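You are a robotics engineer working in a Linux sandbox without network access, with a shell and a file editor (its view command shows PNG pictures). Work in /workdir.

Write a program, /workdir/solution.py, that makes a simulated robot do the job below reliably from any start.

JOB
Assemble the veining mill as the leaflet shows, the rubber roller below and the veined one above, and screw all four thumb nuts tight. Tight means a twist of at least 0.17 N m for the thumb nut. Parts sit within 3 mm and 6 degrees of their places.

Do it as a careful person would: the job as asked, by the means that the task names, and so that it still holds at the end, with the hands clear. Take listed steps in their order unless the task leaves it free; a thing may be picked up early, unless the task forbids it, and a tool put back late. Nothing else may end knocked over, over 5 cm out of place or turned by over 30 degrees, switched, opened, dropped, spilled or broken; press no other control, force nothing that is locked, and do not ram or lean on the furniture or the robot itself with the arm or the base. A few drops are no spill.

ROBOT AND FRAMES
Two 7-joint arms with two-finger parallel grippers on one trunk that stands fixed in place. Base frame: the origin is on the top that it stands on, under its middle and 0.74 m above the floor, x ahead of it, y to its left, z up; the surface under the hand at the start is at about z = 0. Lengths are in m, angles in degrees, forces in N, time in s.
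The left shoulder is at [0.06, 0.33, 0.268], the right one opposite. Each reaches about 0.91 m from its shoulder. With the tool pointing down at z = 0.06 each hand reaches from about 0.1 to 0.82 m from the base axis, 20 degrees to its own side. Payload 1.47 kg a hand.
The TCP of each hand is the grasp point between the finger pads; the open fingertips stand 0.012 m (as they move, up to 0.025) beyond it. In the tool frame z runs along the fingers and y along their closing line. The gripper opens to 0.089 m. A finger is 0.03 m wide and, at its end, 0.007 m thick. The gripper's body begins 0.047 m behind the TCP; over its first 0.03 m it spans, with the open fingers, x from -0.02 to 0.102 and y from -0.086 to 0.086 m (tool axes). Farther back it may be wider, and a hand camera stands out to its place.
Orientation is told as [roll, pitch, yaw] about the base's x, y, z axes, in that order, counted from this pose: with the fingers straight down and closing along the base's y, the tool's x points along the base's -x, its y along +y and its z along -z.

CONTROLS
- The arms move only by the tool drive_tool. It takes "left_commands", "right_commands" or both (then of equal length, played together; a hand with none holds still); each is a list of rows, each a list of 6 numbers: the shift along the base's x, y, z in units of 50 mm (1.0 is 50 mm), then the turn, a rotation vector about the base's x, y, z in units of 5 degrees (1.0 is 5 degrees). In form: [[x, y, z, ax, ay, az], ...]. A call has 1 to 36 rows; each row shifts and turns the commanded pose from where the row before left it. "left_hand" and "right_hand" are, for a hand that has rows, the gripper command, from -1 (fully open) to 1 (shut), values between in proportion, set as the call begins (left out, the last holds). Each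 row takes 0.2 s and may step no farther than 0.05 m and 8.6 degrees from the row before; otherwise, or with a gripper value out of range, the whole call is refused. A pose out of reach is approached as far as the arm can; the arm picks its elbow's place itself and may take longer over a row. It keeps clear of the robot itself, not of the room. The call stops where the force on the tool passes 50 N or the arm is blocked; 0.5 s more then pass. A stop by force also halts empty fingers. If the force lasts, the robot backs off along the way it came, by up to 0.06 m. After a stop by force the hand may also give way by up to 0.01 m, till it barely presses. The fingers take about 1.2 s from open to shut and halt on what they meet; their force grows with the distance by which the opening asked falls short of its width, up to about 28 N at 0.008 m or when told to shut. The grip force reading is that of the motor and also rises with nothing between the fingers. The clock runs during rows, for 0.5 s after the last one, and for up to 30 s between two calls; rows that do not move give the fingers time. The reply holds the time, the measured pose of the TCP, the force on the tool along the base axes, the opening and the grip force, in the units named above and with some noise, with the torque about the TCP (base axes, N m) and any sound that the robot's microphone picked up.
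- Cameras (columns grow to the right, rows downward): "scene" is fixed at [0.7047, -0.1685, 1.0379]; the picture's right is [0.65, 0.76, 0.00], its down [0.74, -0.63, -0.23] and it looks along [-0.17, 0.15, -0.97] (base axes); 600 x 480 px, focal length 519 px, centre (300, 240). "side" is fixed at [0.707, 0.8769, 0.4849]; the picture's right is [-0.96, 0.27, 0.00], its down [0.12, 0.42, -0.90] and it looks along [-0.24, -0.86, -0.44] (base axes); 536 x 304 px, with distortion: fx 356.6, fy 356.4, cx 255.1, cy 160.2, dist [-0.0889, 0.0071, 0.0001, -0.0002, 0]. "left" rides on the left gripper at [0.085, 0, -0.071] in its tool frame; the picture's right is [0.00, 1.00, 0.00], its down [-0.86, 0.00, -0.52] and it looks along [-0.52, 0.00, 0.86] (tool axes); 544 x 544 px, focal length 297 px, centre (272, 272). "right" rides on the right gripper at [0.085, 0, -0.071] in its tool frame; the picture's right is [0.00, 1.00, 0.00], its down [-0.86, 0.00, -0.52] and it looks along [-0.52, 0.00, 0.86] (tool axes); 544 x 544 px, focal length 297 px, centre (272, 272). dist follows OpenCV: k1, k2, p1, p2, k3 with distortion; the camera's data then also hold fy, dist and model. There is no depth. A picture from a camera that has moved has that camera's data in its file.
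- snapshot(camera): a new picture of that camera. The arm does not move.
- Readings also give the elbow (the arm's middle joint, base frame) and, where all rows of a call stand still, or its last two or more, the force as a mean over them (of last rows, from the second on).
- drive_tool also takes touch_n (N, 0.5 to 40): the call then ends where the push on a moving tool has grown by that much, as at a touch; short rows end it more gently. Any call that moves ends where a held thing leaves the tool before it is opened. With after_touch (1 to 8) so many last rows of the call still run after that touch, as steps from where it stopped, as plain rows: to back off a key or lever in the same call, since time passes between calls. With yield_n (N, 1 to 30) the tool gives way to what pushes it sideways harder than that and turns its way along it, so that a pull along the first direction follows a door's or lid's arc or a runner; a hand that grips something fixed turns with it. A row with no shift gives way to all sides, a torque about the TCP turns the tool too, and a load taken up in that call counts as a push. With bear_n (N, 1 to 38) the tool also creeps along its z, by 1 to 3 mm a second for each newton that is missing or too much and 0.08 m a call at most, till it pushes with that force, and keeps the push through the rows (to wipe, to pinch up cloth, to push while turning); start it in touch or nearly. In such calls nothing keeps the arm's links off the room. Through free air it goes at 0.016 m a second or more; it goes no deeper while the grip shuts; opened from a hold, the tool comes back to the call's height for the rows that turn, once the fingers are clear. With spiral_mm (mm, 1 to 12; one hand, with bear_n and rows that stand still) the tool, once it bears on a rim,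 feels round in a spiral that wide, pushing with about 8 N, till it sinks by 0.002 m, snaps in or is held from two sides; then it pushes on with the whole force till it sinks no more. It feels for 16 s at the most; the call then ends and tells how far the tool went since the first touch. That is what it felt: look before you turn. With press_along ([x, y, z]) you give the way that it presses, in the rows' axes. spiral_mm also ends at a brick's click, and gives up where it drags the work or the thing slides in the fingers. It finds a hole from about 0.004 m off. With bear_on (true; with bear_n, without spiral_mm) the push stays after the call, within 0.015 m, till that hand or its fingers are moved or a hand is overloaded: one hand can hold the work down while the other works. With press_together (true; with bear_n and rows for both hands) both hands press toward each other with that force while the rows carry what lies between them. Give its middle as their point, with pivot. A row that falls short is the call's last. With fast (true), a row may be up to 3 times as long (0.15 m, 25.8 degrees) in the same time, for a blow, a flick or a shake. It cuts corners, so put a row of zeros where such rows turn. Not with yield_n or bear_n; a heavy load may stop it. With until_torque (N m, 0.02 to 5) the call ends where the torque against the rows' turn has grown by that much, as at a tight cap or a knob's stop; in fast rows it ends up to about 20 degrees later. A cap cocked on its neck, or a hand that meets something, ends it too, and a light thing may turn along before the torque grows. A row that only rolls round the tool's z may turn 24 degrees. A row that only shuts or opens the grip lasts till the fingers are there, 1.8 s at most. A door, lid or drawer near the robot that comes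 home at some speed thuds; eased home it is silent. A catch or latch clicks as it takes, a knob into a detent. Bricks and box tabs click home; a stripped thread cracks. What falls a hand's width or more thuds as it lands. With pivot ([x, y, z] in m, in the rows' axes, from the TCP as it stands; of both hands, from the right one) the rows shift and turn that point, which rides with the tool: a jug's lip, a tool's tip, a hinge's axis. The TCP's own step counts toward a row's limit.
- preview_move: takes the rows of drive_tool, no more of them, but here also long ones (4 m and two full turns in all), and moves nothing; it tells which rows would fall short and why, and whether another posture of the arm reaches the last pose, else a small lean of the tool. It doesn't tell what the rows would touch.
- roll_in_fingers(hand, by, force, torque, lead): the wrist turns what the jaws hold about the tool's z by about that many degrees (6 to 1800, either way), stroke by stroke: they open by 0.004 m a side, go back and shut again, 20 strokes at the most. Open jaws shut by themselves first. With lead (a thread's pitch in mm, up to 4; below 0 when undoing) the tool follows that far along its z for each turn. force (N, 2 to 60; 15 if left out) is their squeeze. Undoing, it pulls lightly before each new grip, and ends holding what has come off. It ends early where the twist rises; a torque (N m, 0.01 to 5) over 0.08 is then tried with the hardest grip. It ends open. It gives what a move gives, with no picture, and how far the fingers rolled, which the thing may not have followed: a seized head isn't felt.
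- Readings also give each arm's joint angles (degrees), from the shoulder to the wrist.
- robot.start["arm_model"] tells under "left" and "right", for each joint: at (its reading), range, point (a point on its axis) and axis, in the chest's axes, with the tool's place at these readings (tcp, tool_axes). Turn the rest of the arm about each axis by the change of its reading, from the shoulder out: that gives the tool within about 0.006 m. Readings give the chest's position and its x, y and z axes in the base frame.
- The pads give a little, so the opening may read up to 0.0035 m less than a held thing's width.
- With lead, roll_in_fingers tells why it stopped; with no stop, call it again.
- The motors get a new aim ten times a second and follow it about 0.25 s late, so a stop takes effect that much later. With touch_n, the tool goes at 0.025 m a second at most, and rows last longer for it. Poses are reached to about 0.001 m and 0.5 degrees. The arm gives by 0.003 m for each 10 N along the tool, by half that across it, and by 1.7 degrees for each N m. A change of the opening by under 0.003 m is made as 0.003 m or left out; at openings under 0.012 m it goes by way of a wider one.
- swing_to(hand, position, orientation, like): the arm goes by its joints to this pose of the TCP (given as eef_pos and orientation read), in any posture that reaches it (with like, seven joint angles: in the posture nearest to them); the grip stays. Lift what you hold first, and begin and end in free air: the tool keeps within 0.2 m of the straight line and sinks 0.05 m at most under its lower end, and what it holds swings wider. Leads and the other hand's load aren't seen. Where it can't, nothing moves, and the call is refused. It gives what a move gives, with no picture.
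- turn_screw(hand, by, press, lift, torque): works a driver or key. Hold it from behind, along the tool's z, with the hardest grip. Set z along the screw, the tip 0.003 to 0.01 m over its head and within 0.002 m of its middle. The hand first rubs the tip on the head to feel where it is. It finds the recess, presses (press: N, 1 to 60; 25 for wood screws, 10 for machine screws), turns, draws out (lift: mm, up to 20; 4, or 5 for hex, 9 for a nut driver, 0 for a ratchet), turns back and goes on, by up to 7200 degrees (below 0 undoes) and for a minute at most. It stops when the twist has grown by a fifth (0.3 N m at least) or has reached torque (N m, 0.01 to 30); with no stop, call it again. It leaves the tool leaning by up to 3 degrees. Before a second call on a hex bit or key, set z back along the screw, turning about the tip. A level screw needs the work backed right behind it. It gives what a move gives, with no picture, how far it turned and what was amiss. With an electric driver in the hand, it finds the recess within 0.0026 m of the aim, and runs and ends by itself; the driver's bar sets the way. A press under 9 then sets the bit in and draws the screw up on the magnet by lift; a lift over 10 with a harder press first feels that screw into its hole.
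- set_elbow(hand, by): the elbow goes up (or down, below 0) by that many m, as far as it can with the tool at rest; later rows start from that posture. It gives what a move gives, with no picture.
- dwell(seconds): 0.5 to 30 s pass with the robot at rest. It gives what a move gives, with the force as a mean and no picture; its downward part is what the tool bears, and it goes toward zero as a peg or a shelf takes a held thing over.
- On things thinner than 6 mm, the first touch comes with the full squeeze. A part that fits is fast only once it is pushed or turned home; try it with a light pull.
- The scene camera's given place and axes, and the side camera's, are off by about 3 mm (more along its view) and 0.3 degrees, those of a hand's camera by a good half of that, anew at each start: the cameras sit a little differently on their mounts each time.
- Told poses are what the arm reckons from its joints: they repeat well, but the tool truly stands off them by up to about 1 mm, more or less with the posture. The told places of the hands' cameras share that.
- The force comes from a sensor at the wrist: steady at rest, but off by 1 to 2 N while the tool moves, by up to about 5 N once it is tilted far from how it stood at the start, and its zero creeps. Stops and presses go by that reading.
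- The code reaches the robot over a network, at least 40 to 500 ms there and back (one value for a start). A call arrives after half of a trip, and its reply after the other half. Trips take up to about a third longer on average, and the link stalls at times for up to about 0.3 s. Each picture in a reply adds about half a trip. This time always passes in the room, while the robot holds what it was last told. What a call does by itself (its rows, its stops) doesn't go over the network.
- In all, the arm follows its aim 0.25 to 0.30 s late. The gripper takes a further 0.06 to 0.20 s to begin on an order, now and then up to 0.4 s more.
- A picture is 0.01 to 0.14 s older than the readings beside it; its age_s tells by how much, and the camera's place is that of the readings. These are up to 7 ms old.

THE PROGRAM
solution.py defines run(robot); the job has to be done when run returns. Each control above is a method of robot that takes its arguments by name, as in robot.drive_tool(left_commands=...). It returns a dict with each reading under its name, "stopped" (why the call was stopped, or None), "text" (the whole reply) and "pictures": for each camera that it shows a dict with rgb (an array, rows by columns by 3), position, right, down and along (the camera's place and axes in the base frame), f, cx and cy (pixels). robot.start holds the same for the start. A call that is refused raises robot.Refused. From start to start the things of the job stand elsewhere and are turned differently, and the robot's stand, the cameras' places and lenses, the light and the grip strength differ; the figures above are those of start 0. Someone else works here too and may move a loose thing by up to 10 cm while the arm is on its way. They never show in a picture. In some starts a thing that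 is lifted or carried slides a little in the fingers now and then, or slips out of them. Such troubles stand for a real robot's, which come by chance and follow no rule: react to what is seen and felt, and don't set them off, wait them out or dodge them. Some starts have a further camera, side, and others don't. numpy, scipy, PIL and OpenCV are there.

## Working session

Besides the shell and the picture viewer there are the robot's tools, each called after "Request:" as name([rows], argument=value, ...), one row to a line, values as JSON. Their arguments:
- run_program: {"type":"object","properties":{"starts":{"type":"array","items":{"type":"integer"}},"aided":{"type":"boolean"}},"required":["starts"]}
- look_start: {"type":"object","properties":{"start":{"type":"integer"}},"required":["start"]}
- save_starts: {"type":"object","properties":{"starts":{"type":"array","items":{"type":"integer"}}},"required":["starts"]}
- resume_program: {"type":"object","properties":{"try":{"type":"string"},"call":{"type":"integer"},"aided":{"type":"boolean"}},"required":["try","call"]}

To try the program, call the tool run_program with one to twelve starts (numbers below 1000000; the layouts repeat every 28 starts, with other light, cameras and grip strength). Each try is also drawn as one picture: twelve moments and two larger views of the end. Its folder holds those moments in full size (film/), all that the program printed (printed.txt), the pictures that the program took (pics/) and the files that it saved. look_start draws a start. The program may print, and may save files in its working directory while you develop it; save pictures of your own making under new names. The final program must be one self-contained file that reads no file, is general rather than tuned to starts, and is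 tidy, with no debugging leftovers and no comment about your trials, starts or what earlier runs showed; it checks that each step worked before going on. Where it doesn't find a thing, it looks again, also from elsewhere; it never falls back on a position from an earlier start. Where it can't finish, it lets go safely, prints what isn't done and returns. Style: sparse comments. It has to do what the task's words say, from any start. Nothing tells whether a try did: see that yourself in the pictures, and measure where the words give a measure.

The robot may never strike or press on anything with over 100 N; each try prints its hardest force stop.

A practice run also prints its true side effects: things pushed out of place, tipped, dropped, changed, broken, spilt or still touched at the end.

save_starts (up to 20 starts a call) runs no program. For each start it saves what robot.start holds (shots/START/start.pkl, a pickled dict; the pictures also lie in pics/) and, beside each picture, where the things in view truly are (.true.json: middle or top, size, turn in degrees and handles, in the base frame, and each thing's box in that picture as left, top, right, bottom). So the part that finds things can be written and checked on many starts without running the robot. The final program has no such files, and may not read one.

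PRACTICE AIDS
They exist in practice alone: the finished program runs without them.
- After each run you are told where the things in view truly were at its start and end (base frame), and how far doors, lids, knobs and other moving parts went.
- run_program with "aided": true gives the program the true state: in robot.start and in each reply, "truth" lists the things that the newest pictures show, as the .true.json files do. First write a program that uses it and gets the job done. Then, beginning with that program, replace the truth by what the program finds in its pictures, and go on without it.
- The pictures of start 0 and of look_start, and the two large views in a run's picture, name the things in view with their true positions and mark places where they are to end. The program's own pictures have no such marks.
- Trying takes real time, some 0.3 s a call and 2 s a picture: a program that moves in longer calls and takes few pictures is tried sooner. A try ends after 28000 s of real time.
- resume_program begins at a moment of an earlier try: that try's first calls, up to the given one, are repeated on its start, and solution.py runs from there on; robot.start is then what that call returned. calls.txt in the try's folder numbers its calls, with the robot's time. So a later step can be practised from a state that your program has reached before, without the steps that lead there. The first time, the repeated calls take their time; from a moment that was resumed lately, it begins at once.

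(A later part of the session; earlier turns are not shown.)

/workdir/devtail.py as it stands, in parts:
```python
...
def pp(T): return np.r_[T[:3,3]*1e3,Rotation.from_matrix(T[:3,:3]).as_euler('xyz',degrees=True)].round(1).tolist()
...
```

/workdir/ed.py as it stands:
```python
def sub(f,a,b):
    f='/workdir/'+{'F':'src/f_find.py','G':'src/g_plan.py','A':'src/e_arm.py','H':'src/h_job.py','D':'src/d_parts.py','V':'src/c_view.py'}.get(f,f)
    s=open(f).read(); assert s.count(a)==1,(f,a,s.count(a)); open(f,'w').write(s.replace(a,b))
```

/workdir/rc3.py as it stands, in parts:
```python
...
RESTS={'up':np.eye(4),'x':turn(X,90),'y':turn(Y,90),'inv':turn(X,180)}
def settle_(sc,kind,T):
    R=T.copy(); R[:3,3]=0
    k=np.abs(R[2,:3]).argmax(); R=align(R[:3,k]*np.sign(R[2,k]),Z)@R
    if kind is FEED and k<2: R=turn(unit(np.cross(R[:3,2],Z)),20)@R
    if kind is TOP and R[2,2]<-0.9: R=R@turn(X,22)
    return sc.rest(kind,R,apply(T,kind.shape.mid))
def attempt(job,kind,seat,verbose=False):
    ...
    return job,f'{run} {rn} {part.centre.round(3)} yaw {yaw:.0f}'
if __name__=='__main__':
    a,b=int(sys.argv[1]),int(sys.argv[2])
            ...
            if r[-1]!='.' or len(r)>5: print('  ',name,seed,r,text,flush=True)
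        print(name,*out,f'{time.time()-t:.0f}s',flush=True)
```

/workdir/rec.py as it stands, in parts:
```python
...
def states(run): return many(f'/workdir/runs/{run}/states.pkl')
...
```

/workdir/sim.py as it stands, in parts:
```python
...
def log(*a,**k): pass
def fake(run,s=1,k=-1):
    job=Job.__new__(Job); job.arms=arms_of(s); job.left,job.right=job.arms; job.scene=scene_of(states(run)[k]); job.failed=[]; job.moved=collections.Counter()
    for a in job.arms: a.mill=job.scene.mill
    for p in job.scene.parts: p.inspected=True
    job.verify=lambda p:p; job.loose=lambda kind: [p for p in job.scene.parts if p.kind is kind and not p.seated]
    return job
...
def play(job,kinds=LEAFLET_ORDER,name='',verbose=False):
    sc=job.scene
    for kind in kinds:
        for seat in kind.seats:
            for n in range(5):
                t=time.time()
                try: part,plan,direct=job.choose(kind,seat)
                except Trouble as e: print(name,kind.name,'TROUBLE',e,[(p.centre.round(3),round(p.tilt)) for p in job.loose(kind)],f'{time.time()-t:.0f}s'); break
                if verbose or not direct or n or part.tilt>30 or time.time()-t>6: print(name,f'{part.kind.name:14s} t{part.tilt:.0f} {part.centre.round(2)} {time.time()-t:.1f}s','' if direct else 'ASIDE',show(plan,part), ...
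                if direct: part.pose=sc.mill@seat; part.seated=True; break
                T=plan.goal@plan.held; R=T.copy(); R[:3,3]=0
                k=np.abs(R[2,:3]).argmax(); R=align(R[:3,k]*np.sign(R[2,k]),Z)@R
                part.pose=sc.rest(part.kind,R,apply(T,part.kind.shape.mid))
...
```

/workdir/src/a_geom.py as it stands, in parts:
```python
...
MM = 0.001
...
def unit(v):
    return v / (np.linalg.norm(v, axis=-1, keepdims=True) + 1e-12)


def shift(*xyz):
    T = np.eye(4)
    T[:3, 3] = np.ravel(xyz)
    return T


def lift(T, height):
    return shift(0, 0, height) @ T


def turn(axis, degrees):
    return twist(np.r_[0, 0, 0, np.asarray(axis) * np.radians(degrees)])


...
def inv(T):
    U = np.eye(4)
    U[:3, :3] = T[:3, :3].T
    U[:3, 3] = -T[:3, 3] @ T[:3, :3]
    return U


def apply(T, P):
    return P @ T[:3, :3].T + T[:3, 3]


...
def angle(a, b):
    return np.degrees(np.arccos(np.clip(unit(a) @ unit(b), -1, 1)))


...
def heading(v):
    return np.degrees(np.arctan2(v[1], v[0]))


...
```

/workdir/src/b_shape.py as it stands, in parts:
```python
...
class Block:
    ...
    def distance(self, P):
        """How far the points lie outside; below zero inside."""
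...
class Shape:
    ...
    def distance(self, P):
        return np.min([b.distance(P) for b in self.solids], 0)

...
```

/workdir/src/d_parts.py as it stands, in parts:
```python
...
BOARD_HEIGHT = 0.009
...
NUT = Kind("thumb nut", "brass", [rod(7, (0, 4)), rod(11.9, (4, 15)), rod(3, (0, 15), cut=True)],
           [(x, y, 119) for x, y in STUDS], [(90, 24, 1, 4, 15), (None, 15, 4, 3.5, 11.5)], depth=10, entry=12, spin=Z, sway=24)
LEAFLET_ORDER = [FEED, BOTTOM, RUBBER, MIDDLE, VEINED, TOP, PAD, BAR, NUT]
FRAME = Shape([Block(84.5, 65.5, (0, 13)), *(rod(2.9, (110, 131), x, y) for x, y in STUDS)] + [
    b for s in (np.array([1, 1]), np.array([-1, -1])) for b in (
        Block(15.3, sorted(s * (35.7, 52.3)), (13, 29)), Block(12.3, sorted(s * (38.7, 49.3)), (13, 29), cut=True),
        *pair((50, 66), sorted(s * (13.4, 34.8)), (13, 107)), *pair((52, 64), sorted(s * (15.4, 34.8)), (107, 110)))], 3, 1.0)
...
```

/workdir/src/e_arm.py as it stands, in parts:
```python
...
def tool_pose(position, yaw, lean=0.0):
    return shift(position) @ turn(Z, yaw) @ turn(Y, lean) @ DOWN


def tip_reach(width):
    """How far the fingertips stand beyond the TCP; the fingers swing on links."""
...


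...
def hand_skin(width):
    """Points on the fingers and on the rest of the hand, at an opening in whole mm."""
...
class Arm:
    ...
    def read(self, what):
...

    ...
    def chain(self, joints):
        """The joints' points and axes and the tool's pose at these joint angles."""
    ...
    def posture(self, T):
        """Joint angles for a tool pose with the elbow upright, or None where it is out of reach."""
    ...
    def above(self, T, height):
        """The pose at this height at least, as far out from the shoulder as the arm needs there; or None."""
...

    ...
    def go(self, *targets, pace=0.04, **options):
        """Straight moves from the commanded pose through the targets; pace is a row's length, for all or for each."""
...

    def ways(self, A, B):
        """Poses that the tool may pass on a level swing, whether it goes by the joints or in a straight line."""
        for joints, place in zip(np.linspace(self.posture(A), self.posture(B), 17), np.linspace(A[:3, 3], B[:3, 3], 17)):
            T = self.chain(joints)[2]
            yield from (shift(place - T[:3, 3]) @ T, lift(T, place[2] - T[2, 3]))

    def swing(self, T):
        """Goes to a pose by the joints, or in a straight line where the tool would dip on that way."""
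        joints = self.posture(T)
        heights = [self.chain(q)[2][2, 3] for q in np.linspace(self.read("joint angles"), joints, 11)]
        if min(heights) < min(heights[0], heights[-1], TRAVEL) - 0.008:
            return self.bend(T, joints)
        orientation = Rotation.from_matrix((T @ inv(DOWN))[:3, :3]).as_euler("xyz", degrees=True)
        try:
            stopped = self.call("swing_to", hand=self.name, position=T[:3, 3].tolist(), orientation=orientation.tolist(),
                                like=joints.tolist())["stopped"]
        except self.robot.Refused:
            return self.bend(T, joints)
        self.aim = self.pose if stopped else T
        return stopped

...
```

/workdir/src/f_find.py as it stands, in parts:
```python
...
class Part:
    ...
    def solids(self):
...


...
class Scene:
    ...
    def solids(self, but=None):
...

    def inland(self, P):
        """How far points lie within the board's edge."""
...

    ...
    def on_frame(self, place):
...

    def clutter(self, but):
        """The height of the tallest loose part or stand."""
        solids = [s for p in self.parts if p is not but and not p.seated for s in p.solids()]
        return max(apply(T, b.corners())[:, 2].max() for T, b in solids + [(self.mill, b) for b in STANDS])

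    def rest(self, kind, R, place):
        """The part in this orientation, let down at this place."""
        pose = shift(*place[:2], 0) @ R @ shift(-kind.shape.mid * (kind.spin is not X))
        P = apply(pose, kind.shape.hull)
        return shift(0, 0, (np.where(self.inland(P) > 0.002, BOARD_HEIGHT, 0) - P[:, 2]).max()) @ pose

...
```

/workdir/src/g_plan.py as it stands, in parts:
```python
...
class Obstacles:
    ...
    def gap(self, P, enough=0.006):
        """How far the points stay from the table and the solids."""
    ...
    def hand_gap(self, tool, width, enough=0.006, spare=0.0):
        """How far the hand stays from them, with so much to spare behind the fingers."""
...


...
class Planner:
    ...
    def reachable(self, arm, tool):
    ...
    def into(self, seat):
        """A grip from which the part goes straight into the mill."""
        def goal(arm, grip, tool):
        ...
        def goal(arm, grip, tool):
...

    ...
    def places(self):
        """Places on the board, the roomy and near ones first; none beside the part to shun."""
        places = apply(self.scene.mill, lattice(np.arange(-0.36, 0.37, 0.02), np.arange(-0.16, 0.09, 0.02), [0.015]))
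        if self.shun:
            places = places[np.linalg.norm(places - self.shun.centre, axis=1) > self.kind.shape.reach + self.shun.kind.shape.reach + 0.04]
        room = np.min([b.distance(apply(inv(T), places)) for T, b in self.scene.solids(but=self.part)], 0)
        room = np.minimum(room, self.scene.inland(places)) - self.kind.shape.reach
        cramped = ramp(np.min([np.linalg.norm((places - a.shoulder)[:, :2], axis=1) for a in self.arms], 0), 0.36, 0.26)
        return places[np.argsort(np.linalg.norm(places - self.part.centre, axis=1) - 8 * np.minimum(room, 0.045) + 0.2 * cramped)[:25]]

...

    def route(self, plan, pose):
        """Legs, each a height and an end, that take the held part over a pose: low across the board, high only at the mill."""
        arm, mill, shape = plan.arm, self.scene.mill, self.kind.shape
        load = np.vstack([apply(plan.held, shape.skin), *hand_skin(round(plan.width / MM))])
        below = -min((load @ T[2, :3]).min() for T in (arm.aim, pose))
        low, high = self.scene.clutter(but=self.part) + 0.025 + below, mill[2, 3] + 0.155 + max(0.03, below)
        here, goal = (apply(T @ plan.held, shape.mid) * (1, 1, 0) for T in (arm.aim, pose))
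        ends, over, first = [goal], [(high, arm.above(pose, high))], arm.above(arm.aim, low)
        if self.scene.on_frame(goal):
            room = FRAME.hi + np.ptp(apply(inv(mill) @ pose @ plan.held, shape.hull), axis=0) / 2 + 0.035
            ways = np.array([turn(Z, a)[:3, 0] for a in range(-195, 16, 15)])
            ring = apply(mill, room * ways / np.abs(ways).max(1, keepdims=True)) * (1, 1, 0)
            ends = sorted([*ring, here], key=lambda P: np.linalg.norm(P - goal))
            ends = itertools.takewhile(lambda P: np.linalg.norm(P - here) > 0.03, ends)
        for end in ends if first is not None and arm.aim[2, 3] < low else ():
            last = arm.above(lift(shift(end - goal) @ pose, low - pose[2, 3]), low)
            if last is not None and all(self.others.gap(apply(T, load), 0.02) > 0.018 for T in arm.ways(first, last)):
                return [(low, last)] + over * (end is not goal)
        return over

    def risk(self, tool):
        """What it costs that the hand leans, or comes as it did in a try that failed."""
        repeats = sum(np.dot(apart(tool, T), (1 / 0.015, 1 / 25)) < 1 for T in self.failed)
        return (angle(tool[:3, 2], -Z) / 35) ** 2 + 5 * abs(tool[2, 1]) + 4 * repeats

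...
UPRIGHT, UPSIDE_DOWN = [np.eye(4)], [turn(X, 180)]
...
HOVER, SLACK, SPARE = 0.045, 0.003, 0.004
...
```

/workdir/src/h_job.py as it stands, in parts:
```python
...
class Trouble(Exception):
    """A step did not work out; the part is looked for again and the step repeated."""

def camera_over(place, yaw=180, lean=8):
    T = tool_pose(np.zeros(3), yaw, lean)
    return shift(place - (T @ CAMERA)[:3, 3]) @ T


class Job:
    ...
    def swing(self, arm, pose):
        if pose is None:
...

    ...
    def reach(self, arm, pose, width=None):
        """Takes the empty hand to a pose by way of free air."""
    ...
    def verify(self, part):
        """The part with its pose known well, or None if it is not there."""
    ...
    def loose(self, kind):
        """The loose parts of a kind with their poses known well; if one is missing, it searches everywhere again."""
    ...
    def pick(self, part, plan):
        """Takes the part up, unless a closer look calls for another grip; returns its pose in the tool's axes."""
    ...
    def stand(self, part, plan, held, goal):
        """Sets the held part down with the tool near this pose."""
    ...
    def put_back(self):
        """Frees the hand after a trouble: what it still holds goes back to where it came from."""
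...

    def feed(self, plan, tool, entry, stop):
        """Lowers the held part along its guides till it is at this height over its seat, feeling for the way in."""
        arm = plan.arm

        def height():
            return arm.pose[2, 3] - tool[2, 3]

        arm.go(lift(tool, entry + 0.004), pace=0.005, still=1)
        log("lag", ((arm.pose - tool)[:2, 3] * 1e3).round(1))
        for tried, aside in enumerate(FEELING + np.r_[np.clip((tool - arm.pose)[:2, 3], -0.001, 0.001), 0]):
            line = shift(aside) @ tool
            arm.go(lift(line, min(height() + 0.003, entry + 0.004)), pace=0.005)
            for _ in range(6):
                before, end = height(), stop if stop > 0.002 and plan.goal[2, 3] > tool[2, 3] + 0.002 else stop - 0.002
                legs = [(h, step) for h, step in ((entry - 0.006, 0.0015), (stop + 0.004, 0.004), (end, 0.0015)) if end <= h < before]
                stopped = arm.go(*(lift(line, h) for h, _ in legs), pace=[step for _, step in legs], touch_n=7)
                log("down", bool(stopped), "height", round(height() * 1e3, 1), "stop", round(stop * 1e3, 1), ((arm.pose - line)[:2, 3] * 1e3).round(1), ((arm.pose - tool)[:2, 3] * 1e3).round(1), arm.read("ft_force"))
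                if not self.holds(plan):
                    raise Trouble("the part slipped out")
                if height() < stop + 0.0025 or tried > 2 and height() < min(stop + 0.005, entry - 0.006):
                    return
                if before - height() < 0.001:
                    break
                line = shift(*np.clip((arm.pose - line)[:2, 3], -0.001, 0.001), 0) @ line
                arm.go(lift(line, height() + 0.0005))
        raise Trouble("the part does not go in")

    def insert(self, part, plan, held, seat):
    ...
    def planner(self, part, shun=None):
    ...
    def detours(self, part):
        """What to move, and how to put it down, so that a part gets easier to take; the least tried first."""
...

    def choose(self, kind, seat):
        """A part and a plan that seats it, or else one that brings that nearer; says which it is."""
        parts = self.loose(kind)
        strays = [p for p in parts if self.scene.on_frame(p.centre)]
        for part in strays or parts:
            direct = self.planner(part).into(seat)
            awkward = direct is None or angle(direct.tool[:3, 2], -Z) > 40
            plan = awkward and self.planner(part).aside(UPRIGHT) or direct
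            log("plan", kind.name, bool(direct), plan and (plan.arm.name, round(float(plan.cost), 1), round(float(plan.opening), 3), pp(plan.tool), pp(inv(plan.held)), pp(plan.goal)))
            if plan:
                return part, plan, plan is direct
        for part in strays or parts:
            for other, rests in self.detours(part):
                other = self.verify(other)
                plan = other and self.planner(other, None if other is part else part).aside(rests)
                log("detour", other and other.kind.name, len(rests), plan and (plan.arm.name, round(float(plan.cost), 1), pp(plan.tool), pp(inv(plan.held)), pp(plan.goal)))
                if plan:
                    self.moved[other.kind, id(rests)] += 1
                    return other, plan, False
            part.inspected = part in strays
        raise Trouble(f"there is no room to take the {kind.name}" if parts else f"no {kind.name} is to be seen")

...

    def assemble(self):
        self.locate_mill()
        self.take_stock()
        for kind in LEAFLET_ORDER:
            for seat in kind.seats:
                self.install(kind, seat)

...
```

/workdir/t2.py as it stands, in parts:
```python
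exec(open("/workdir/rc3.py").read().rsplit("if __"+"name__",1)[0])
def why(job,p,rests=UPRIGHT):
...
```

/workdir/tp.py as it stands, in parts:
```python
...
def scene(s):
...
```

View /workdir/runs/036_start124/film.png

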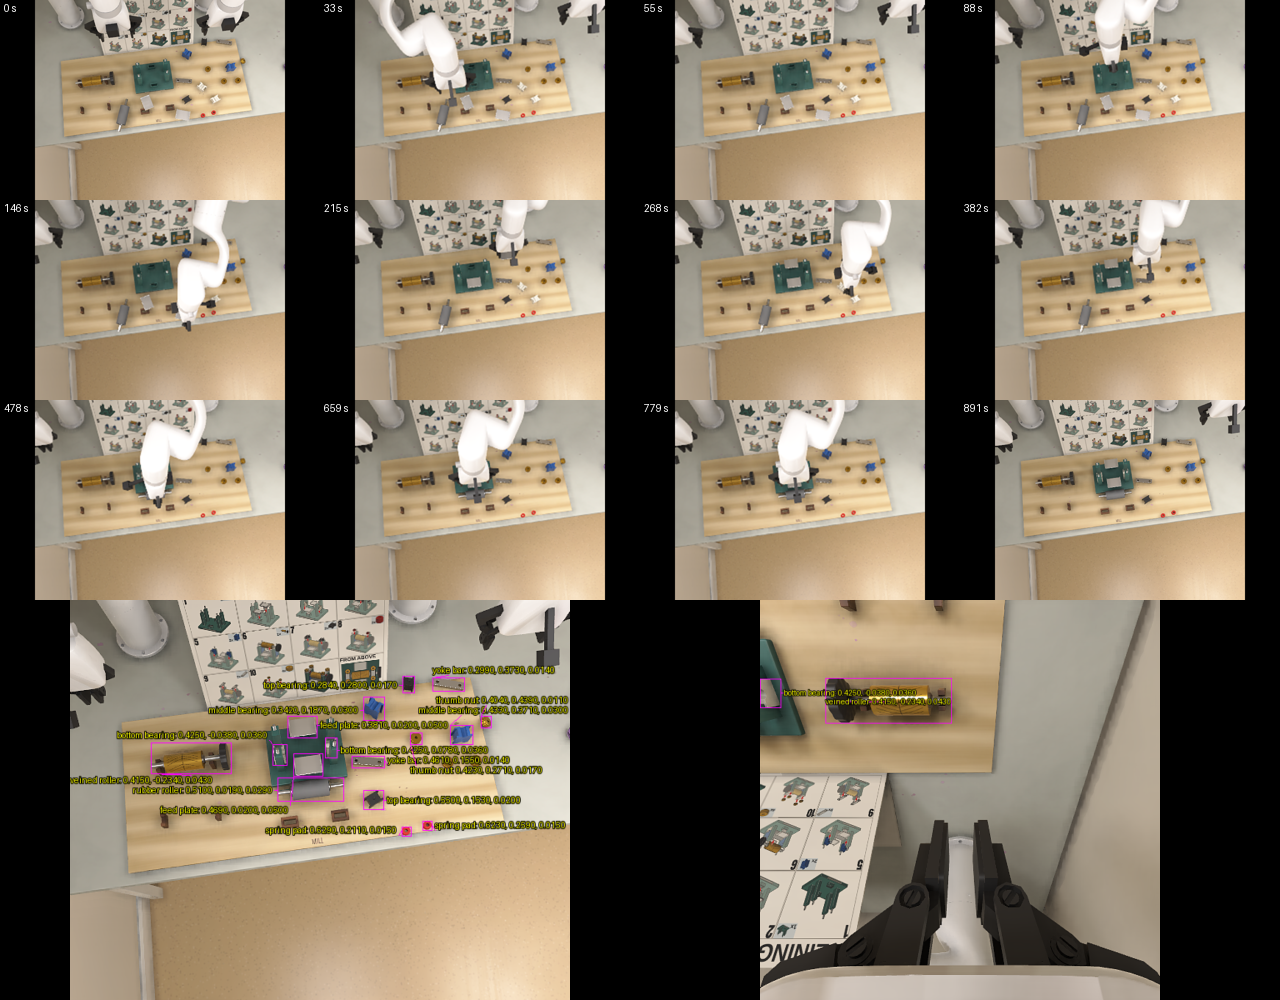

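```bash
cd /workdir && cat > rc4.py <<'EOF'
exec(open("/workdir/rc3.py").read().rsplit("if __"+"name__",1)[0])
RUNS=sorted(d[5:] for d in glob.glob('runs/03[256]_*') if len(states(d[5:]))>=18)
def drop_on(sc,obs,kind,pose):
    for up in (0,0.0132):
        T=lift(pose,up); P=apply(T,kind.shape.skin)
        if obs.gap(P)>0.0001 and (up==0 or sc.on_frame(apply(T,kind.shape.mid))): return T
def case(seed,kind):
    rng=np.random.default_rng(seed); run=RUNS[rng.integers(len(RUNS))]
    j=rng.integers(len(kind.seats)); k=sum(len(q.seats) for q in LEAFLET_ORDER[:LEAFLET_ORDER.index(kind)])+j
    job=fake(run,1,k); sc=job.scene; seat=kind.seats[j]
    for n in range(4):
        part,plan,direct=job.choose(kind,seat)
        if direct: break
        part.pose=settle_(sc,part.kind,plan.goal@plan.held)
    plan.arm.aim=plan.tool
    legs=job.planner(part).route(plan,lift(plan.goal,0.05)); T=(legs[-2][1] if len(legs)>1 else plan.tool)@plan.held
    start=apply(T,kind.shape.mid); sc.parts.remove(part); obs=Obstacles(sc.solids())
    rn=rng.choice(['up'] if kind.spin is X else ['x','y','up','inv','up']); R=RESTS[rn]
    R=turn(Z,heading(T[:3,0])+rng.normal(0,8 if kind.spin is X else 60))@R
    way=R[:3,1]*rng.normal(0,0.06) if kind.spin is X else rng.normal(0,0.04,3)
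    pose=None
    for s in np.linspace(0,1,60):
        P=drop_on(sc,obs,kind,settle_(sc,kind,shift(start+s*way)@R@shift(-kind.shape.mid*(kind.spin is not X))))
        if P is None and pose is not None and (kind.spin is X or rng.uniform()<0.15): break
        if P is not None and P[0,3]<0.655: pose=P
    if pose is None: return None,None,None
    part=Part(kind,pose); part.inspected=True; sc.parts.append(part)
    return job,seat,f'{run} {rn} {(apply(inv(sc.mill),part.centre)*1e3).round()} yaw {heading(pose[:3,0]):.0f}'
if __name__=='__main__':
    a,b=int(sys.argv[1]),int(sys.argv[2])
    for name in sys.argv[3:]:
        kind=globals()[name]; out=[]; t=time.time()
        for seed in range(a,b):
            job,seat,text=case(seed,kind)
            if job is None: continue
            part=job.scene.parts[-1]; job.loose=lambda k:[part]
            r=attempt(job,kind,seat,b==a+1); out.append(r)
            if r[-1]!='.' or len(r)>5: print('  ',name,seed,r,text,flush=True)
        print(name,*out,f'{time.time()-t:.0f}s',flush=True)
EOF
export OMP_NUM_THREADS=1; (timeout 560 python rc4.py 0 30 RUBBER VEINED FEED BOTTOM MIDDLE > o1.txt 2>&1 &); timeout 560 python rc4.py 0 30 TOP PAD BAR NUT > o2.txt 2>&1; sleep 5; cat o1.txt o2.txt
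```

```text
   RUBBER 0 nX 036_start128 up [  1. -84.  20.] yaw 89
   RUBBER 9 nX 035_start112 up [ -1. -83.  20.] yaw -88
   RUBBER 17 nX 036_start112 up [ -2. -88.  20.] yaw -87
   RUBBER 24 nX 035_start112 up [ -2. -84.  20.] yaw -87
RUBBER nX l. l. l. l. ll. nX rl. l. l. l. nX ll. l. l. l. nX r. l. 131s
   VEINED 27 X 032_start114 up [ 18. -80.  29.] yaw 96
VEINED r. ll. r. l. l. r. r. l. r. r. l. l. r. l. r. l. r. X 28s
Traceback (most recent call last):
  File "/workdir/rc4.py", line 34, in <module>
    job,seat,text=case(seed,kind)
                  ~~~~^^^^^^^^^^^
  File "/workdir/rc4.py", line 12, in case
    part,plan,direct=job.choose(kind,seat)
                     ~~~~~~~~~~^^^^^^^^^^^
  File "/workdir/src/h_job.py", line 417, in choose
    raise Trouble(f"there is no room to take the {kind.name}" if parts else f"no {kind.name} is to be seen")
Trouble: no feed plate is to be seen
TOP ll. lll. lrr. rr. l. ll. l. lll. lrr. l. ll. rrr. l. l. lll. l. ll. rrr. ll. rrr. lll. rrr. r. lll. ll. r. lll. ll. l. 120s
   PAD 2 X 036_start128 x [ -9. -74.   8.] yaw 65
   PAD 17 X 036_start112 x [ 96. -42.   8.] yaw 58
   PAD 18 X 036_start132 y [-14. -76.   8.] yaw -180
PAD l. l. X lr. l. ll. l. l. rr. l. rr. l. l. l. l. l. l. X X lll. rr. ll. l. l. l. l. l. rl. ll. l. 131s
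   BAR 7 nX 036_start137 inv [110. -43.   5.] yaw 73
BAR l. l. ll. rr. l. ll. l. nX lll. l. ll. l. l. l. ll. l. ll. lll. ll. l. ll. r. l. lll. ll. 28s
   NUT 2 X 036_start128 x [-10. -77.  12.] yaw -115
Traceback (most recent call last):
  File "/workdir/rc4.py", line 34, in <module>
    job,seat,text=case(seed,kind)
                  ~~~~^^^^^^^^^^^
  File "/workdir/rc4.py", line 12, in case
    part,plan,direct=job.choose(kind,seat)
                     ~~~~~~~~~~^^^^^^^^^^^
  File "/workdir/src/h_job.py", line 417, in choose
    raise Trouble(f"there is no room to take the {kind.name}" if parts else f"no {kind.name} is to be seen")
Trouble: no thumb nut is to be seen
```

```bash
cd /workdir && python - <<'EOF'
from ed import sub
s=open('src/g_plan.py').read()
a=s.index("    def route(self, plan, pose):"); b=s.index("    def risk(self, tool):")
new='''    def approaches(self, load, goal):
        """Ways round the mill to where a load of this size goes up, each with how bad a fall from there on would be."""
        mill, room = self.scene.mill, FRAME.hi + np.ptp(apply(inv(self.scene.mill), load), axis=0) / 2 + 0.035
        ways = np.array([turn(Z, a)[:3, 0] for a in range(-195, 16, 15)])
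        ring = apply(mill, room * ways / np.abs(ways).max(1, keepdims=True)) * (1, 1, 0)
        corners = list(apply(mill, room * [(-1, -1, 0), (1, -1, 0)]) * (1, 1, 0))
        return [[]] + [via + [end] for end in ring for via in ([], corners[:1], corners[1:], corners, corners[::-1])]

    def route(self, plan, pose):
        """Legs, each a height and an end, that take the held part over a pose.

        It stays as low as the things on the board allow, and goes up only beside the mill, away from the table's edge.
        """
        arm, mill, shape = plan.arm, self.scene.mill, self.kind.shape
        load = np.vstack([apply(plan.held, shape.skin), *hand_skin(round(plan.width / MM))])
        below = -min((load @ T[2, :3]).min() for T in (arm.aim, pose))
        high = mill[2, 3] + 0.155 + max(0.03, below)
        here, goal = (apply(T @ plan.held, shape.mid) * (1, 1, 0) for T in (arm.aim, pose))
        over, into_mill = [(high, arm.above(pose, high))], self.scene.on_frame(goal)
        ways = self.approaches(apply(pose @ plan.held, shape.hull)) if into_mill else [[goal]]
        heights = [h for h in np.arange(BOARD_HEIGHT + 0.018, 0.1, 0.014) + below if h > arm.aim[2, 3]]

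        def danger(way, height):
            points = np.array([here, *way])
            length, forward = np.linalg.norm(np.diff(points, axis=0), axis=1).sum(), -apply(inv(mill), points[-1])[1]
            return np.linalg.norm(points[-1] - goal) + 0.7 * max(0, forward) + 0.1 * length + (height if way else heights[0] + 0.02)

        @functools.cache
        def at(place, height):
            return arm.above(arm.aim if place is None else shift(place - goal + (height - pose[2, 3]) * Z) @ pose, height)

        @functools.cache
        def clear(A, B, height):
            A, B = at(A, height), at(B, height)
            return A is not None and B is not None and all(self.others.gap(apply(T, load), 0.014) > 0.013 for T in arm.ways(A, B))

        for way, height in sorted(itertools.product(ways, heights), key=lambda option: danger(*option)):
            places = [None, *map(tuple, way)]
            if all(clear(A, B, height) for A, B in zip(places, places[1:])):
                return [(height, at(place, height)) for place in places[1:]] + over * int(into_mill)
        return over

    def shove(self):
        """A stroke of the shut fingers that slides the part away from the mill: the arm, its first pose and its shift."""
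        skin, centre = apply(self.part.pose, self.kind.shape.skin), self.part.centre
        low, snug = skin[:, 2].min(), min(0, self.others.gap(skin + 0.002 * Z)) - 0.001
        fixed = Obstacles([(T, b) for T, b in self.scene.solids(but=self.part) if self.scene.on_frame(apply(T, b.mid))])

        def room(by):
            return fixed.gap(skin + by + 0.05 * Z * 0, 0.06)

        return None

'''
print(len(new))
EOF
```

```text
3185
```

```bash
cd /workdir && python - <<'EOF'
from ed import sub
s=open('src/g_plan.py').read()
a=s.index("    def route(self, plan, pose):"); b=s.index("    def risk(self, tool):")
new='''    def approaches(self, load):
        """Ways, as lists of places, to where a load that fills these points can go up beside the mill."""
        mill = self.scene.mill
        room = FRAME.hi + np.ptp(apply(inv(mill), load), axis=0) / 2 + 0.035
        rays = np.array([turn(Z, a)[:3, 0] for a in range(-195, 16, 15)])
        ring = apply(mill, room * rays / np.abs(rays).max(1, keepdims=True)) * (1, 1, 0)
        corners = list(apply(mill, room * [(-1, -1, 0), (1, -1, 0)]) * (1, 1, 0))
        return [[]] + [via + [end] for end in ring for via in ([], corners[:1], corners[1:], corners, corners[::-1])]

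    def route(self, plan, pose):
        """Legs, each a height and an end, that take the held part over a pose.

        It stays as low as the things on the board allow, and goes up close to its seat and far from the table's edge.
        """
        arm, mill, shape = plan.arm, self.scene.mill, self.kind.shape
        load = np.vstack([apply(plan.held, shape.skin), *hand_skin(round(plan.width / MM))])
        below = -min((load @ T[2, :3]).min() for T in (arm.aim, pose))
        heights = [h for h in np.arange(BOARD_HEIGHT + 0.018, 0.1, 0.014) + below if h > arm.aim[2, 3] + 0.008]
        high = mill[2, 3] + 0.155 + max(0.03, below)
        here, goal = (apply(T @ plan.held, shape.mid) * (1, 1, 0) for T in (arm.aim, pose))
        over, to_mill = [(high, arm.above(pose, high))], self.scene.on_frame(goal)

        def cost(way, height):
            places = np.array([here, *way])
            length, forward = np.linalg.norm(np.diff(places, axis=0), axis=1).sum(), -apply(inv(mill), places[-1])[1]
            return np.linalg.norm(places[-1] - goal) + 0.7 * max(0, forward) + 0.1 * length + height

        @functools.cache
        def at(place, height):
            if place is None:
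                return arm.above(arm.aim, height)
            T = shift(place - goal + (height - pose[2, 3]) * Z) @ pose
            return T if self.reachable(arm, T) else None

        @functools.cache
        def clear(first, last, height):
            A, B = at(first, height), at(last, height)
            return A is not None and B is not None and all(self.others.gap(apply(T, load), 0.014) > 0.013 for T in arm.way(A, B))

        ways = self.approaches(apply(pose @ plan.held, shape.hull)) if to_mill else [[goal]]
        for way, height in sorted(itertools.product(ways, heights), key=lambda option: cost(*option)):
            places = [None, *map(tuple, way)]
            if all(clear(first, last, height) for first, last in zip(places, places[1:])):
                return [(height, at(place, height)) for place in places[1:]] + (over if to_mill else [])
        return over

    def slides(self):
        """Shifts that would give the part more room, each with its cost."""
        centre, skin = self.part.centre, apply(self.part.pose, self.kind.shape.skin)
        slim, now = centre + 0.9 * (skin - centre) + 0.0015 * Z, self.scene.room(skin, self.part).min()
        for degrees, length in itertools.product(range(0, 360, 15), (0.03, 0.05, 0.08, 0.12)):
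            by = length * (self.scene.mill @ turn(Z, degrees))[:3, 0]
            room = self.scene.room(skin + by, self.part).min()
            if (room > now + 0.008 and self.scene.inland(centre + by) > min(0.03, self.scene.inland(centre))
                    and all(self.others.gap(slim + by * share) > 0 for share in np.linspace(0.1, 1, 10))):
                yield length / 0.04 - min(room, 0.04) / 0.008, by

    def shove(self):
        """A stroke of the shut fingers that slides the part to where it has more room: arm, first pose and shift; or None."""
        centre, options = self.part.centre, []
        skin = apply(self.part.pose, self.kind.shape.skin) - centre
        for (cost, by), yaw, height in itertools.product(self.slides(), (90, 270, 0, 180), skin[:, 2].min() + np.array([0.0025, 0.0155])):
            along, across = unit(by), np.cross(Z, unit(by))
            wide, thick = (0.015, 0.013) if yaw % 180 else (0.0065, 0.015)
            for aside, lean in itertools.product(np.array([0, -6, 6, -12, 12, -25, 25, -60, 60]) * MM, (0, -20, 20, -40, 40)):
                met = skin[(np.abs(skin @ across - aside) < wide - 0.003) & (skin[:, 2] > height + 0.003)]
                if len(met):
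                    tips = centre + ((met @ along).min() - thick - 0.003) * along + aside * across
                    tips[2] += height + 0.015 * abs(np.sin(np.radians(lean)))
                    tool = tool_pose(tips, heading(by) + yaw, lean) @ shift(0, 0, -tip_reach(0))
                    off_centre = max(0, abs(aside) - 0.6 * wide) / (0.3 * self.kind.shape.reach)
                    options.append((cost + off_centre + 0.01 / wide + self.risk(tool), tool, by))
        for _, tool, by in sorted(options, key=lambda option: option[0]):
            way = (shift(by * share + height * Z) @ tool for height in (0, 0.015, 0.04, 0.08) for share in np.linspace(0, 1, 5))
            if all(self.others.hand_gap(T, 0, spare=SPARE) > 0.0015 for T in way) and self.itself.hand_gap(tool, 0) > 0.001:
                for arm in self.arms:
                    if self.reachable(arm, tool) and self.reachable(arm, shift(by) @ tool):
                        return arm, tool, by
        return None

'''
open('src/g_plan.py','w').write(s[:a]+new+s[b:])
sub('G','''        room = np.min([b.distance(apply(inv(T), places)) for T, b in self.scene.solids(but=self.part)], 0)
        room = np.minimum(room, self.scene.inland(places)) - self.kind.shape.reach
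''','''        room = np.minimum(self.scene.room(places, self.part), self.scene.inland(places)) - self.kind.shape.reach
''')
s=open('src/f_find.py').read()
a=s.index("    def clutter(self, but):"); b=s.index("    def rest(self, kind, R, place):")
open('src/f_find.py','w').write(s[:a]+'''    def room(self, P, part):
        """How far points lie from all that stands on the board but this part."""
        return np.min([block.distance(apply(inv(T), P)) for T, block in self.solids(but=part)], 0)

'''+s[b:])
s=open('src/e_arm.py').read()
a=s.index("    def ways(self, A, B):"); b=s.index("    def swing(self, T):")
open('src/e_arm.py','w').write(s[:a]+'''    def way(self, A, B):
        """The poses that the tool passes as it bends from one pose to the other."""
        for joints, place in zip(np.linspace(self.posture(A), self.posture(B), 21), np.linspace(A[:3, 3], B[:3, 3], 21)):
            T = self.chain(joints)[2]
            yield shift(place - T[:3, 3]) @ T

'''+s[b:])
s=open('src/h_job.py').read()
a=s.index("    def choose(self, kind, seat):"); b=s.index("    def assemble(self):")
open('src/h_job.py','w').write(s[:a]+'''    def choose(self, parts, seat):
        """A part and a plan that seats it, or else one that brings that nearer, and whether it is the first; or None."""
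        for part in parts:
            direct = self.planner(part).into(seat)
            awkward = direct is None or angle(direct.tool[:3, 2], -Z) > 40
            plan = awkward and self.planner(part).aside(UPRIGHT) or direct
            log("plan", part.kind.name, bool(direct), plan and (plan.arm.name, round(float(plan.cost), 1), round(float(plan.opening), 3), pp(plan.tool), pp(inv(plan.held)), pp(plan.goal)))
            if plan:
                return part, plan, plan is direct
        for part in parts:
            for other, rests in self.detours(part):
                other = self.verify(other)
                plan = other and self.planner(other, None if other is part else part).aside(rests)
                log("detour", other and other.kind.name, len(rests), plan and (plan.arm.name, round(float(plan.cost), 1), pp(plan.tool), pp(inv(plan.held)), pp(plan.goal)))
                if plan:
                    self.moved[other.kind, id(rests)] += 1
                    return other, plan, False
        return None

    def attempt(self, kind, seat):
        """One move toward filling a seat; says whether that has filled it."""
        parts = self.loose(kind)
        parts = [p for p in parts if self.scene.on_frame(p.centre)] or parts
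        choice = self.choose(parts, seat)
        if choice is None:
            if not any(map(self.shove, parts)):
                raise Impasse("there is no room to take it" if parts else "it is not to be seen")
            return False
        part, plan, direct = choice
        try:
            held = self.pick(part, plan)
            if held is not None and direct:
                self.insert(part, plan, held, seat)
            elif held is not None:
                self.stand(part, plan, held, plan.goal)
        except (Trouble, self.robot.Refused):
            self.failed.append(plan.tool)
            raise
        return part.seated

    def install(self, kind, seat):
        reason, patience = "it could not be gripped", 20
        self.failed, self.moved = [], collections.Counter()
        while patience > 0:
            patience -= 1
            try:
                if self.attempt(kind, seat):
                    return
            except (Trouble, self.robot.Refused) as trouble:
                log("trouble", trouble)
                reason, patience = trouble, patience - 4 * isinstance(trouble, Impasse)
                self.put_back()
        raise Trouble(f"a {kind.name} could not be fitted: {reason}")

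'''+s[b:])
sub('H','''def camera_over(''','''class Impasse(Trouble):
    """There is nothing to try, unless another look shows more."""


def camera_over(''')
sub('H','''    def feed(self, plan, tool, entry, stop):''','''    def shove(self, part):
        """Slides a part that no grip fits to where it has more room; says whether there was a way to."""
        stroke = self.planner(part).shove()
        log("shove", stroke and (stroke[0].name, pp(stroke[1]), stroke[2].round(3)))
        part.inspected = stroke is None and self.scene.on_frame(part.centre)
        if stroke is None:
            return False
        arm, tool, by = stroke
        self.failed.append(tool)
        self.reach(arm, lift(tool, HOVER), 0)
        if not arm.go(tool, pace=0.004, touch_n=7):
            arm.go(shift(by) @ tool, pace=0.005, touch_n=12)
            part.pose = shift((arm.pose - tool)[:3, 3] - 0.003 * unit(by)) @ part.pose
        log("shoved", pp(inv(tool) @ arm.pose), arm.read("ft_force"))
        back = shift(-0.002 * unit(by)) @ arm.aim
        arm.go(back, lift(back, HOVER), pace=0.01)
        return True

    def feed(self, plan, tool, entry, stop):''')
sub('sim.py',"try: part,plan,direct=job.choose(kind,seat)\n                except Trouble as e: print(name,kind.name,'TROUBLE',e,","try: part,plan,direct=job.choose(job.loose(kind),seat)\n                except TypeError as e: print(name,kind.name,'TROUBLE',e,")
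sub('rc3.py','''        try: part,plan,direct=job.choose(kind,seat)
        except Trouble as e: return seq+'X'
''','''        c=job.choose(job.loose(kind),seat)
        if c is None:
            part=job.loose(kind)[0]; t=time.time(); s=job.planner(part).shove()
            if s is None: return seq+'X'
            print('    shove',s[0].name,pp(s[1]),s[2].round(3),part.centre.round(3),f'{time.time()-t:.1f}s'); seq+='S'
            part.pose=shift(s[2])@part.pose
            if not sc.on_frame(part.centre): part.pose=settle_(sc,kind,part.pose)
            continue
        part,plan,direct=c
''')
sub('rc4.py','''        part,plan,direct=job.choose(kind,seat)
''','''        if not job.loose(kind): return None,None,None
        part,plan,direct=job.choose(job.loose(kind),seat)
''')
EOF
cat > rt.py <<'EOF'
exec(open("/workdir/rc3.py").read().rsplit("if __"+"name__",1)[0])
for run in sys.argv[1:]:
    job=fake(run,1,0); sc=job.scene
    for kind in LEAFLET_ORDER:
        for seat in kind.seats:
            for n in range(4):
                part,plan,direct=job.choose(job.loose(kind),seat); plan.arm.aim=plan.tool; t=time.time()
                legs=job.planner(part).route(plan,lift(plan.goal,0.03))
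                print(f'{part.kind.name:15s}',plan.arm.name[0],(part.centre[:2]*1e3).round(),f'up {(legs[0][0]-plan.tool[2,3])*1e3:.0f}',*[(T[:2,3]*1e3).round() for _,T in legs],'' if direct else 'aside',f'{time.time()-t:.1f}s')
                if direct: part.pose=sc.mill@seat; part.seated=True; break
                part.pose=settle_(sc,part.kind,plan.goal@plan.held)
EOF
export OMP_NUM_THREADS=1; python rt.py 036_start128 036_start138
```

```text
feed plate      r [ 550. -117.] up 18 [ 550. -128.] [550.  20.] [474.  20.]  0.3s
feed plate      r [ 611. -112.] up 46 [ 387. -128.] [376.  20.]  0.5s
bottom bearing  l [605. 170.] up 74 [ 543. -111.] [ 425. -111.] [425. -38.]  1.1s
bottom bearing  l [642.  83.] up 83 [411. 152.] [411.  78.]  0.6s
rubber roller   r [ 608. -366.] up 60 [ 425. -171.] [425.  20.]  0.4s
middle bearing  l [492. 434.] up 69 [ 543. -111.] [ 425. -111.] [425. -38.]  0.8s
middle bearing  l [274. 334.] up 26 [421. 204.] aside 0.1s
middle bearing  l [405. 220.] up 32 [425. 152.] [425.  78.]  0.1s
veined roller   r [ 359. -262.] up 53 [ 425. -194.] [425.  20.]  0.2s
top bearing     r [319. -41.] up 155 [438. -38.]  0.1s
top bearing     l [554. 291.] up 32 [493. 152.] [425.  78.]  1.2s
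spring pad      l [520. 119.] up 88 [ 534. -108.] [ 425. -108.] [425. -38.]  1.7s
spring pad      l [449. 351.] up 32 [488. 148.] [425.  78.]  1.0s
yoke bar        l [610. 425.] up 88 [ 561. -108.] [ 425. -108.] [425. -38.]  1.3s
yoke bar        l [364. 357.] up 32 [504. 149.] [425.  78.]  1.3s
thumb nut       l [557. 155.] up 32 [ 537. -111.] [ 425. -111.] [451. -38.]  0.4s
thumb nut       l [477. 283.] up 88 [ 537. -111.] [ 395. -111.] [399. -38.]  1.5s
thumb nut       l [540. 214.] up 60 [425. 151.] [451.  78.]  0.6s
thumb nut       l [338. 165.] up 155 [399.  78.]  0.3s
feed plate      l [619. -14.] up 32 [551.  20.] [474.  20.]  0.2s
feed plate      l [608. 102.] up 46 [541. 168.] [388. 168.] [376.  20.]  0.4s
bottom bearing  l [486. 253.] up 74 [544. 151.] [ 544. -112.] [ 425. -112.] [425. -38.]  0.9s
bottom bearing  l [495. 183.] up 60 [425. 151.] [425.  78.]  0.5s
rubber roller   r [ 603. -166.] up 33 [546.  20.] [425.  20.]  0.3s
middle bearing  l [421. 256.] up 60 [544. 151.] [ 544. -112.] [ 425. -112.] [425. -38.]  0.7s
middle bearing  l [564. 308.] up 32 [425. 151.] [425.  78.]  0.2s
veined roller   r [ 363. -172.] up 162 [425.  21.]  0.0s
top bearing     l [532. 110.] up 74 [ 544. -112.] [ 425. -112.] [425. -38.]  1.2s
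top bearing     l [342. 371.] up 32 [544. 151.] [494. 151.] [425.  78.]  1.3s
spring pad      r [ 454. -122.] up 156 [425. -38.]  0.5s
spring pad      l [450. 132.] up 156 [434.  78.]  0.0s
yoke bar        l [529. 412.] up 88 [ 562. -109.] [ 425. -109.] [425. -38.]  1.5s
yoke bar        l [430. 364.] up 18 [504. 148.] [425.  78.]  1.0s
thumb nut       l [645. 319.] up 43 [ 486. -112.] [447. -38.]  1.1s
thumb nut       l [624. 380.] up 88 [ 538. -112.] [ 395. -112.] [399. -38.]  1.6s
thumb nut       l [298. 297.] up 32 [539. 151.] [492. 151.] [453.  78.]  0.9s
thumb nut       l [566. 181.] up 18 [490. 151.] [399.  78.]  1.6s
```

```bash
cd /workdir && cat > t.py <<'EOF'
exec(open("/workdir/rc3.py").read().rsplit("if __"+"name__",1)[0])
job=fake('036_start128',1,16); sc=job.scene; kind=NUT; seat=kind.seats[1]
part,plan,direct=job.choose(job.loose(kind),seat); arm=plan.arm; arm.aim=plan.tool
pl=job.planner(part); pose=lift(plan.goal,0.03); print(part.centre,pp(plan.tool),pp(pose))
load = np.vstack([apply(plan.held, kind.shape.skin), *hand_skin(round(plan.width / MM))])
for z in (0.058,0.072,0.086,0.1):
  for P in ((0.537,0.151),(0.537,0.02),(0.537,-0.111),(0.48,-0.111),(0.425,-0.111),(0.395,-0.111)):
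    T=pose.copy(); T[:3,3]=(*P,z); Q=apply(T,load)
    d=[(b.distance(apply(U,Q)).min(),k) for k,(U,b) in enumerate(pl.others.solids)]; g,k=min(d); i=pl.others.solids[k][1].distance(apply(pl.others.solids[k][0],Q)).argmin()
    print(z,P,round(g*1e3,1),pl.others.mids[k].round(3),(load[i]*1e3).round(),pl.reachable(arm,T))
EOF
python t.py
```

```text
[0.5396 0.2142 0.0165] [539.6, 214.2, 39.0, -180.0, 0.0, -121.0] [544.8, 220.1, 69.0, 180.0, 0.0, -121.0]
0.058 (0.537, 0.151) 9.4 [0.425 0.078 0.123] [105.  15. -71.] True
0.058 (0.537, 0.02) 12.5 [0.469 0.048 0.072] [  0.  49. -28.] True
0.058 (0.537, -0.111) 19.0 [0.461 0.02  0.004] [-7.  1. 30.] True
0.058 (0.48, -0.111) 11.8 [ 0.451 -0.038  0.143] [-32.  45. -90.] True
0.058 (0.425, -0.111) 10.1 [ 0.451 -0.038  0.143] [-54.  17. -91.] True
0.058 (0.395, -0.111) 8.5 [ 0.399 -0.038  0.143] [-54.  17. -91.] True
0.072 (0.537, 0.151) 9.6 [0.425 0.078 0.123] [105.  15. -58.] True
0.072 (0.537, 0.02) 16.8 [ 0.425 -0.038  0.123] [ 92.  15. -58.] True
0.072 (0.537, -0.111) 33.0 [0.461 0.02  0.004] [-7.  1. 30.] True
0.072 (0.48, -0.111) 17.8 [ 0.451 -0.038  0.143] [-32.  45. -90.] True
0.072 (0.425, -0.111) 10.2 [ 0.451 -0.038  0.143] [-54.  17. -78.] True
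0.072 (0.395, -0.111) 8.6 [ 0.399 -0.038  0.143] [-54.  17. -78.] True
0.086 (0.537, 0.151) 18.5 [0.425 0.078 0.123] [105.  15. -58.] True
0.086 (0.537, 0.02) 17.4 [ 0.451 -0.038  0.143] [ 92.  15. -58.] True
0.086 (0.537, -0.111) 35.5 [ 0.425 -0.038  0.123] [ -7.  64. -37.] True
0.086 (0.48, -0.111) 18.6 [ 0.451 -0.038  0.143] [-20.  50. -62.] True
0.086 (0.425, -0.111) 18.3 [ 0.451 -0.038  0.143] [-54.  17. -78.] True
0.086 (0.395, -0.111) 17.5 [ 0.399 -0.038  0.143] [-54.  17. -78.] True
0.1 (0.537, 0.151) 25.9 [0.451 0.078 0.129] [105.  15. -58.] True
0.1 (0.537, 0.02) 19.7 [ 0.451 -0.038  0.143] [ 92.  15. -58.] True
0.1 (0.537, -0.111) 36.6 [ 0.425 -0.038  0.123] [ -7.  64. -37.] True
0.1 (0.48, -0.111) 18.6 [ 0.451 -0.038  0.143] [-20.  50. -49.] True
0.1 (0.425, -0.111) 19.1 [ 0.399 -0.038  0.143] [-20.  50. -49.] True
0.1 (0.395, -0.111) 30.5 [ 0.399 -0.038  0.143] [-54.  17. -78.] True
```

```bash
cd /workdir && python - <<'EOF'
from ed import sub
sub('G',"axis=0) / 2 + 0.035","axis=0) / 2 + (0.055, 0.04, 0)")
sub('G','''            return A is not None and B is not None and all(self.others.gap(apply(T, load), 0.014) > 0.013 for T in arm.way(A, B))
''','''            if A is None or B is None:
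                return False
            poses = itertools.chain(arm.way(A, B), (lift(B, up) for up in np.arange(0.015, high - height, 0.015)))
            return all(self.others.gap(apply(T, load), 0.014) > 0.013 for T in poses)
''')
EOF
export OMP_NUM_THREADS=1; python rt.py 036_start128 036_start138 & (timeout 560 python rc4.py 0 30 RUBBER VEINED > o1.txt 2>&1); wait; cat o1.txt
```

```text
feed plate      r [ 550. -117.] up 18 [ 430. -148.] [474.  20.]  0.1s
feed plate      r [ 611. -112.] up 18 [ 545. -148.] [ 386. -148.] [376.  20.]  0.1s
bottom bearing  l [605. 170.] up 32 [ 548. -131.] [ 425. -131.] [425. -38.]  0.3s
bottom bearing  l [642.  83.] up 55 [535. 172.] [411. 172.] [411.  78.]  0.2s
rubber roller   r [ 608. -366.] up 60 [ 425. -191.] [425.  20.]  0.3s
middle bearing  l [492. 434.] up 41 [ 548. -131.] [ 425. -131.] [425. -38.]  0.2s
middle bearing  l [274. 334.] up 26 [421. 204.] aside 0.1s
middle bearing  l [405. 220.] up 18 [425. 172.] [425.  78.]  0.0s
veined roller   r [ 359. -262.] up 53 [ 425. -214.] [425.  20.]  0.2s
top bearing     r [319. -41.] up 155 [438. -38.]  0.0s
top bearing     l [554. 291.] up 60 [425. 172.] [425.  78.]  0.2s
spring pad      l [520. 119.] up 32 [ 539. -128.] [ 425. -128.] [425. -38.]  0.2s
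spring pad      l [449. 351.] up 60 [394. 168.] [425.  78.]  0.3s
yoke bar        l [610. 425.] up 32 [ 566. -128.] [ 425. -128.] [425. -38.]  0.2s
yoke bar        l [364. 357.] up 60 [387. 169.] [425.  78.]  0.2s
thumb nut       l [557. 155.] up 32 [ 542. -131.] [ 425. -131.] [451. -38.]  0.3s
thumb nut       l [477. 283.] up 32 [542. 171.] [ 542. -131.] [ 393. -131.] [399. -38.]  0.2s
thumb nut       l [540. 214.] up 60 [425. 171.] [451.  78.]  0.6s
thumb nut       l [338. 165.] up 155 [399.  78.]  0.1s
feed plate      l [619. -14.] up 32 [556.  20.] [474.  20.]  0.1s
feed plate      l [608. 102.] up 46 [420. 188.] [376.  20.]  0.4s
bottom bearing  l [486. 253.] up 46 [549. 171.] [ 549. -132.] [ 425. -132.] [425. -38.]  0.5s
bottom bearing  l [495. 183.] up 18 [425. 171.] [425.  78.]  0.1s
rubber roller   r [ 603. -166.] up 33 [551.  20.] [425.  20.]  0.2s
middle bearing  l [421. 256.] up 46 [549. 171.] [ 549. -132.] [ 425. -132.] [425. -38.]  0.5s
middle bearing  l [564. 308.] up 18 [425. 171.] [425.  78.]  0.1s
veined roller   r [ 363. -172.] up 162 [425.  21.]  0.0s
top bearing     l [532. 110.] up 32 [ 549. -132.] [ 425. -132.] [425. -38.]  0.3s
top bearing     l [342. 371.] up 60 [425. 171.] [425.  78.]  0.3s
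spring pad      r [ 454. -122.] up 18 [ 395. -128.] [425. -38.]  0.1s
spring pad      l [450. 132.] up 156 [434.  78.]  0.0s
yoke bar        l [529. 412.] up 32 [ 567. -129.] [ 425. -129.] [425. -38.]  0.3s
yoke bar        l [430. 364.] up 60 [388. 168.] [425.  78.]  0.4s
thumb nut       l [645. 319.] up 43 [ 539. -132.] [ 421. -132.] [447. -38.]  0.2s
thumb nut       l [624. 380.] up 32 [ 543. -132.] [ 394. -132.] [399. -38.]  0.2s
thumb nut       l [298. 297.] up 60 [396. 171.] [453.  78.]  0.4s
thumb nut       l [566. 181.] up 74 [394. 171.] [399.  78.]  0.5s
RUBBER l. r. l. r. r. rl. r. l. l. r. l. r. r. 93s
VEINED r. ll. r. l. l. r. r. r. r. r. r. r. r. r. r. r. l. r. r. 24s
```

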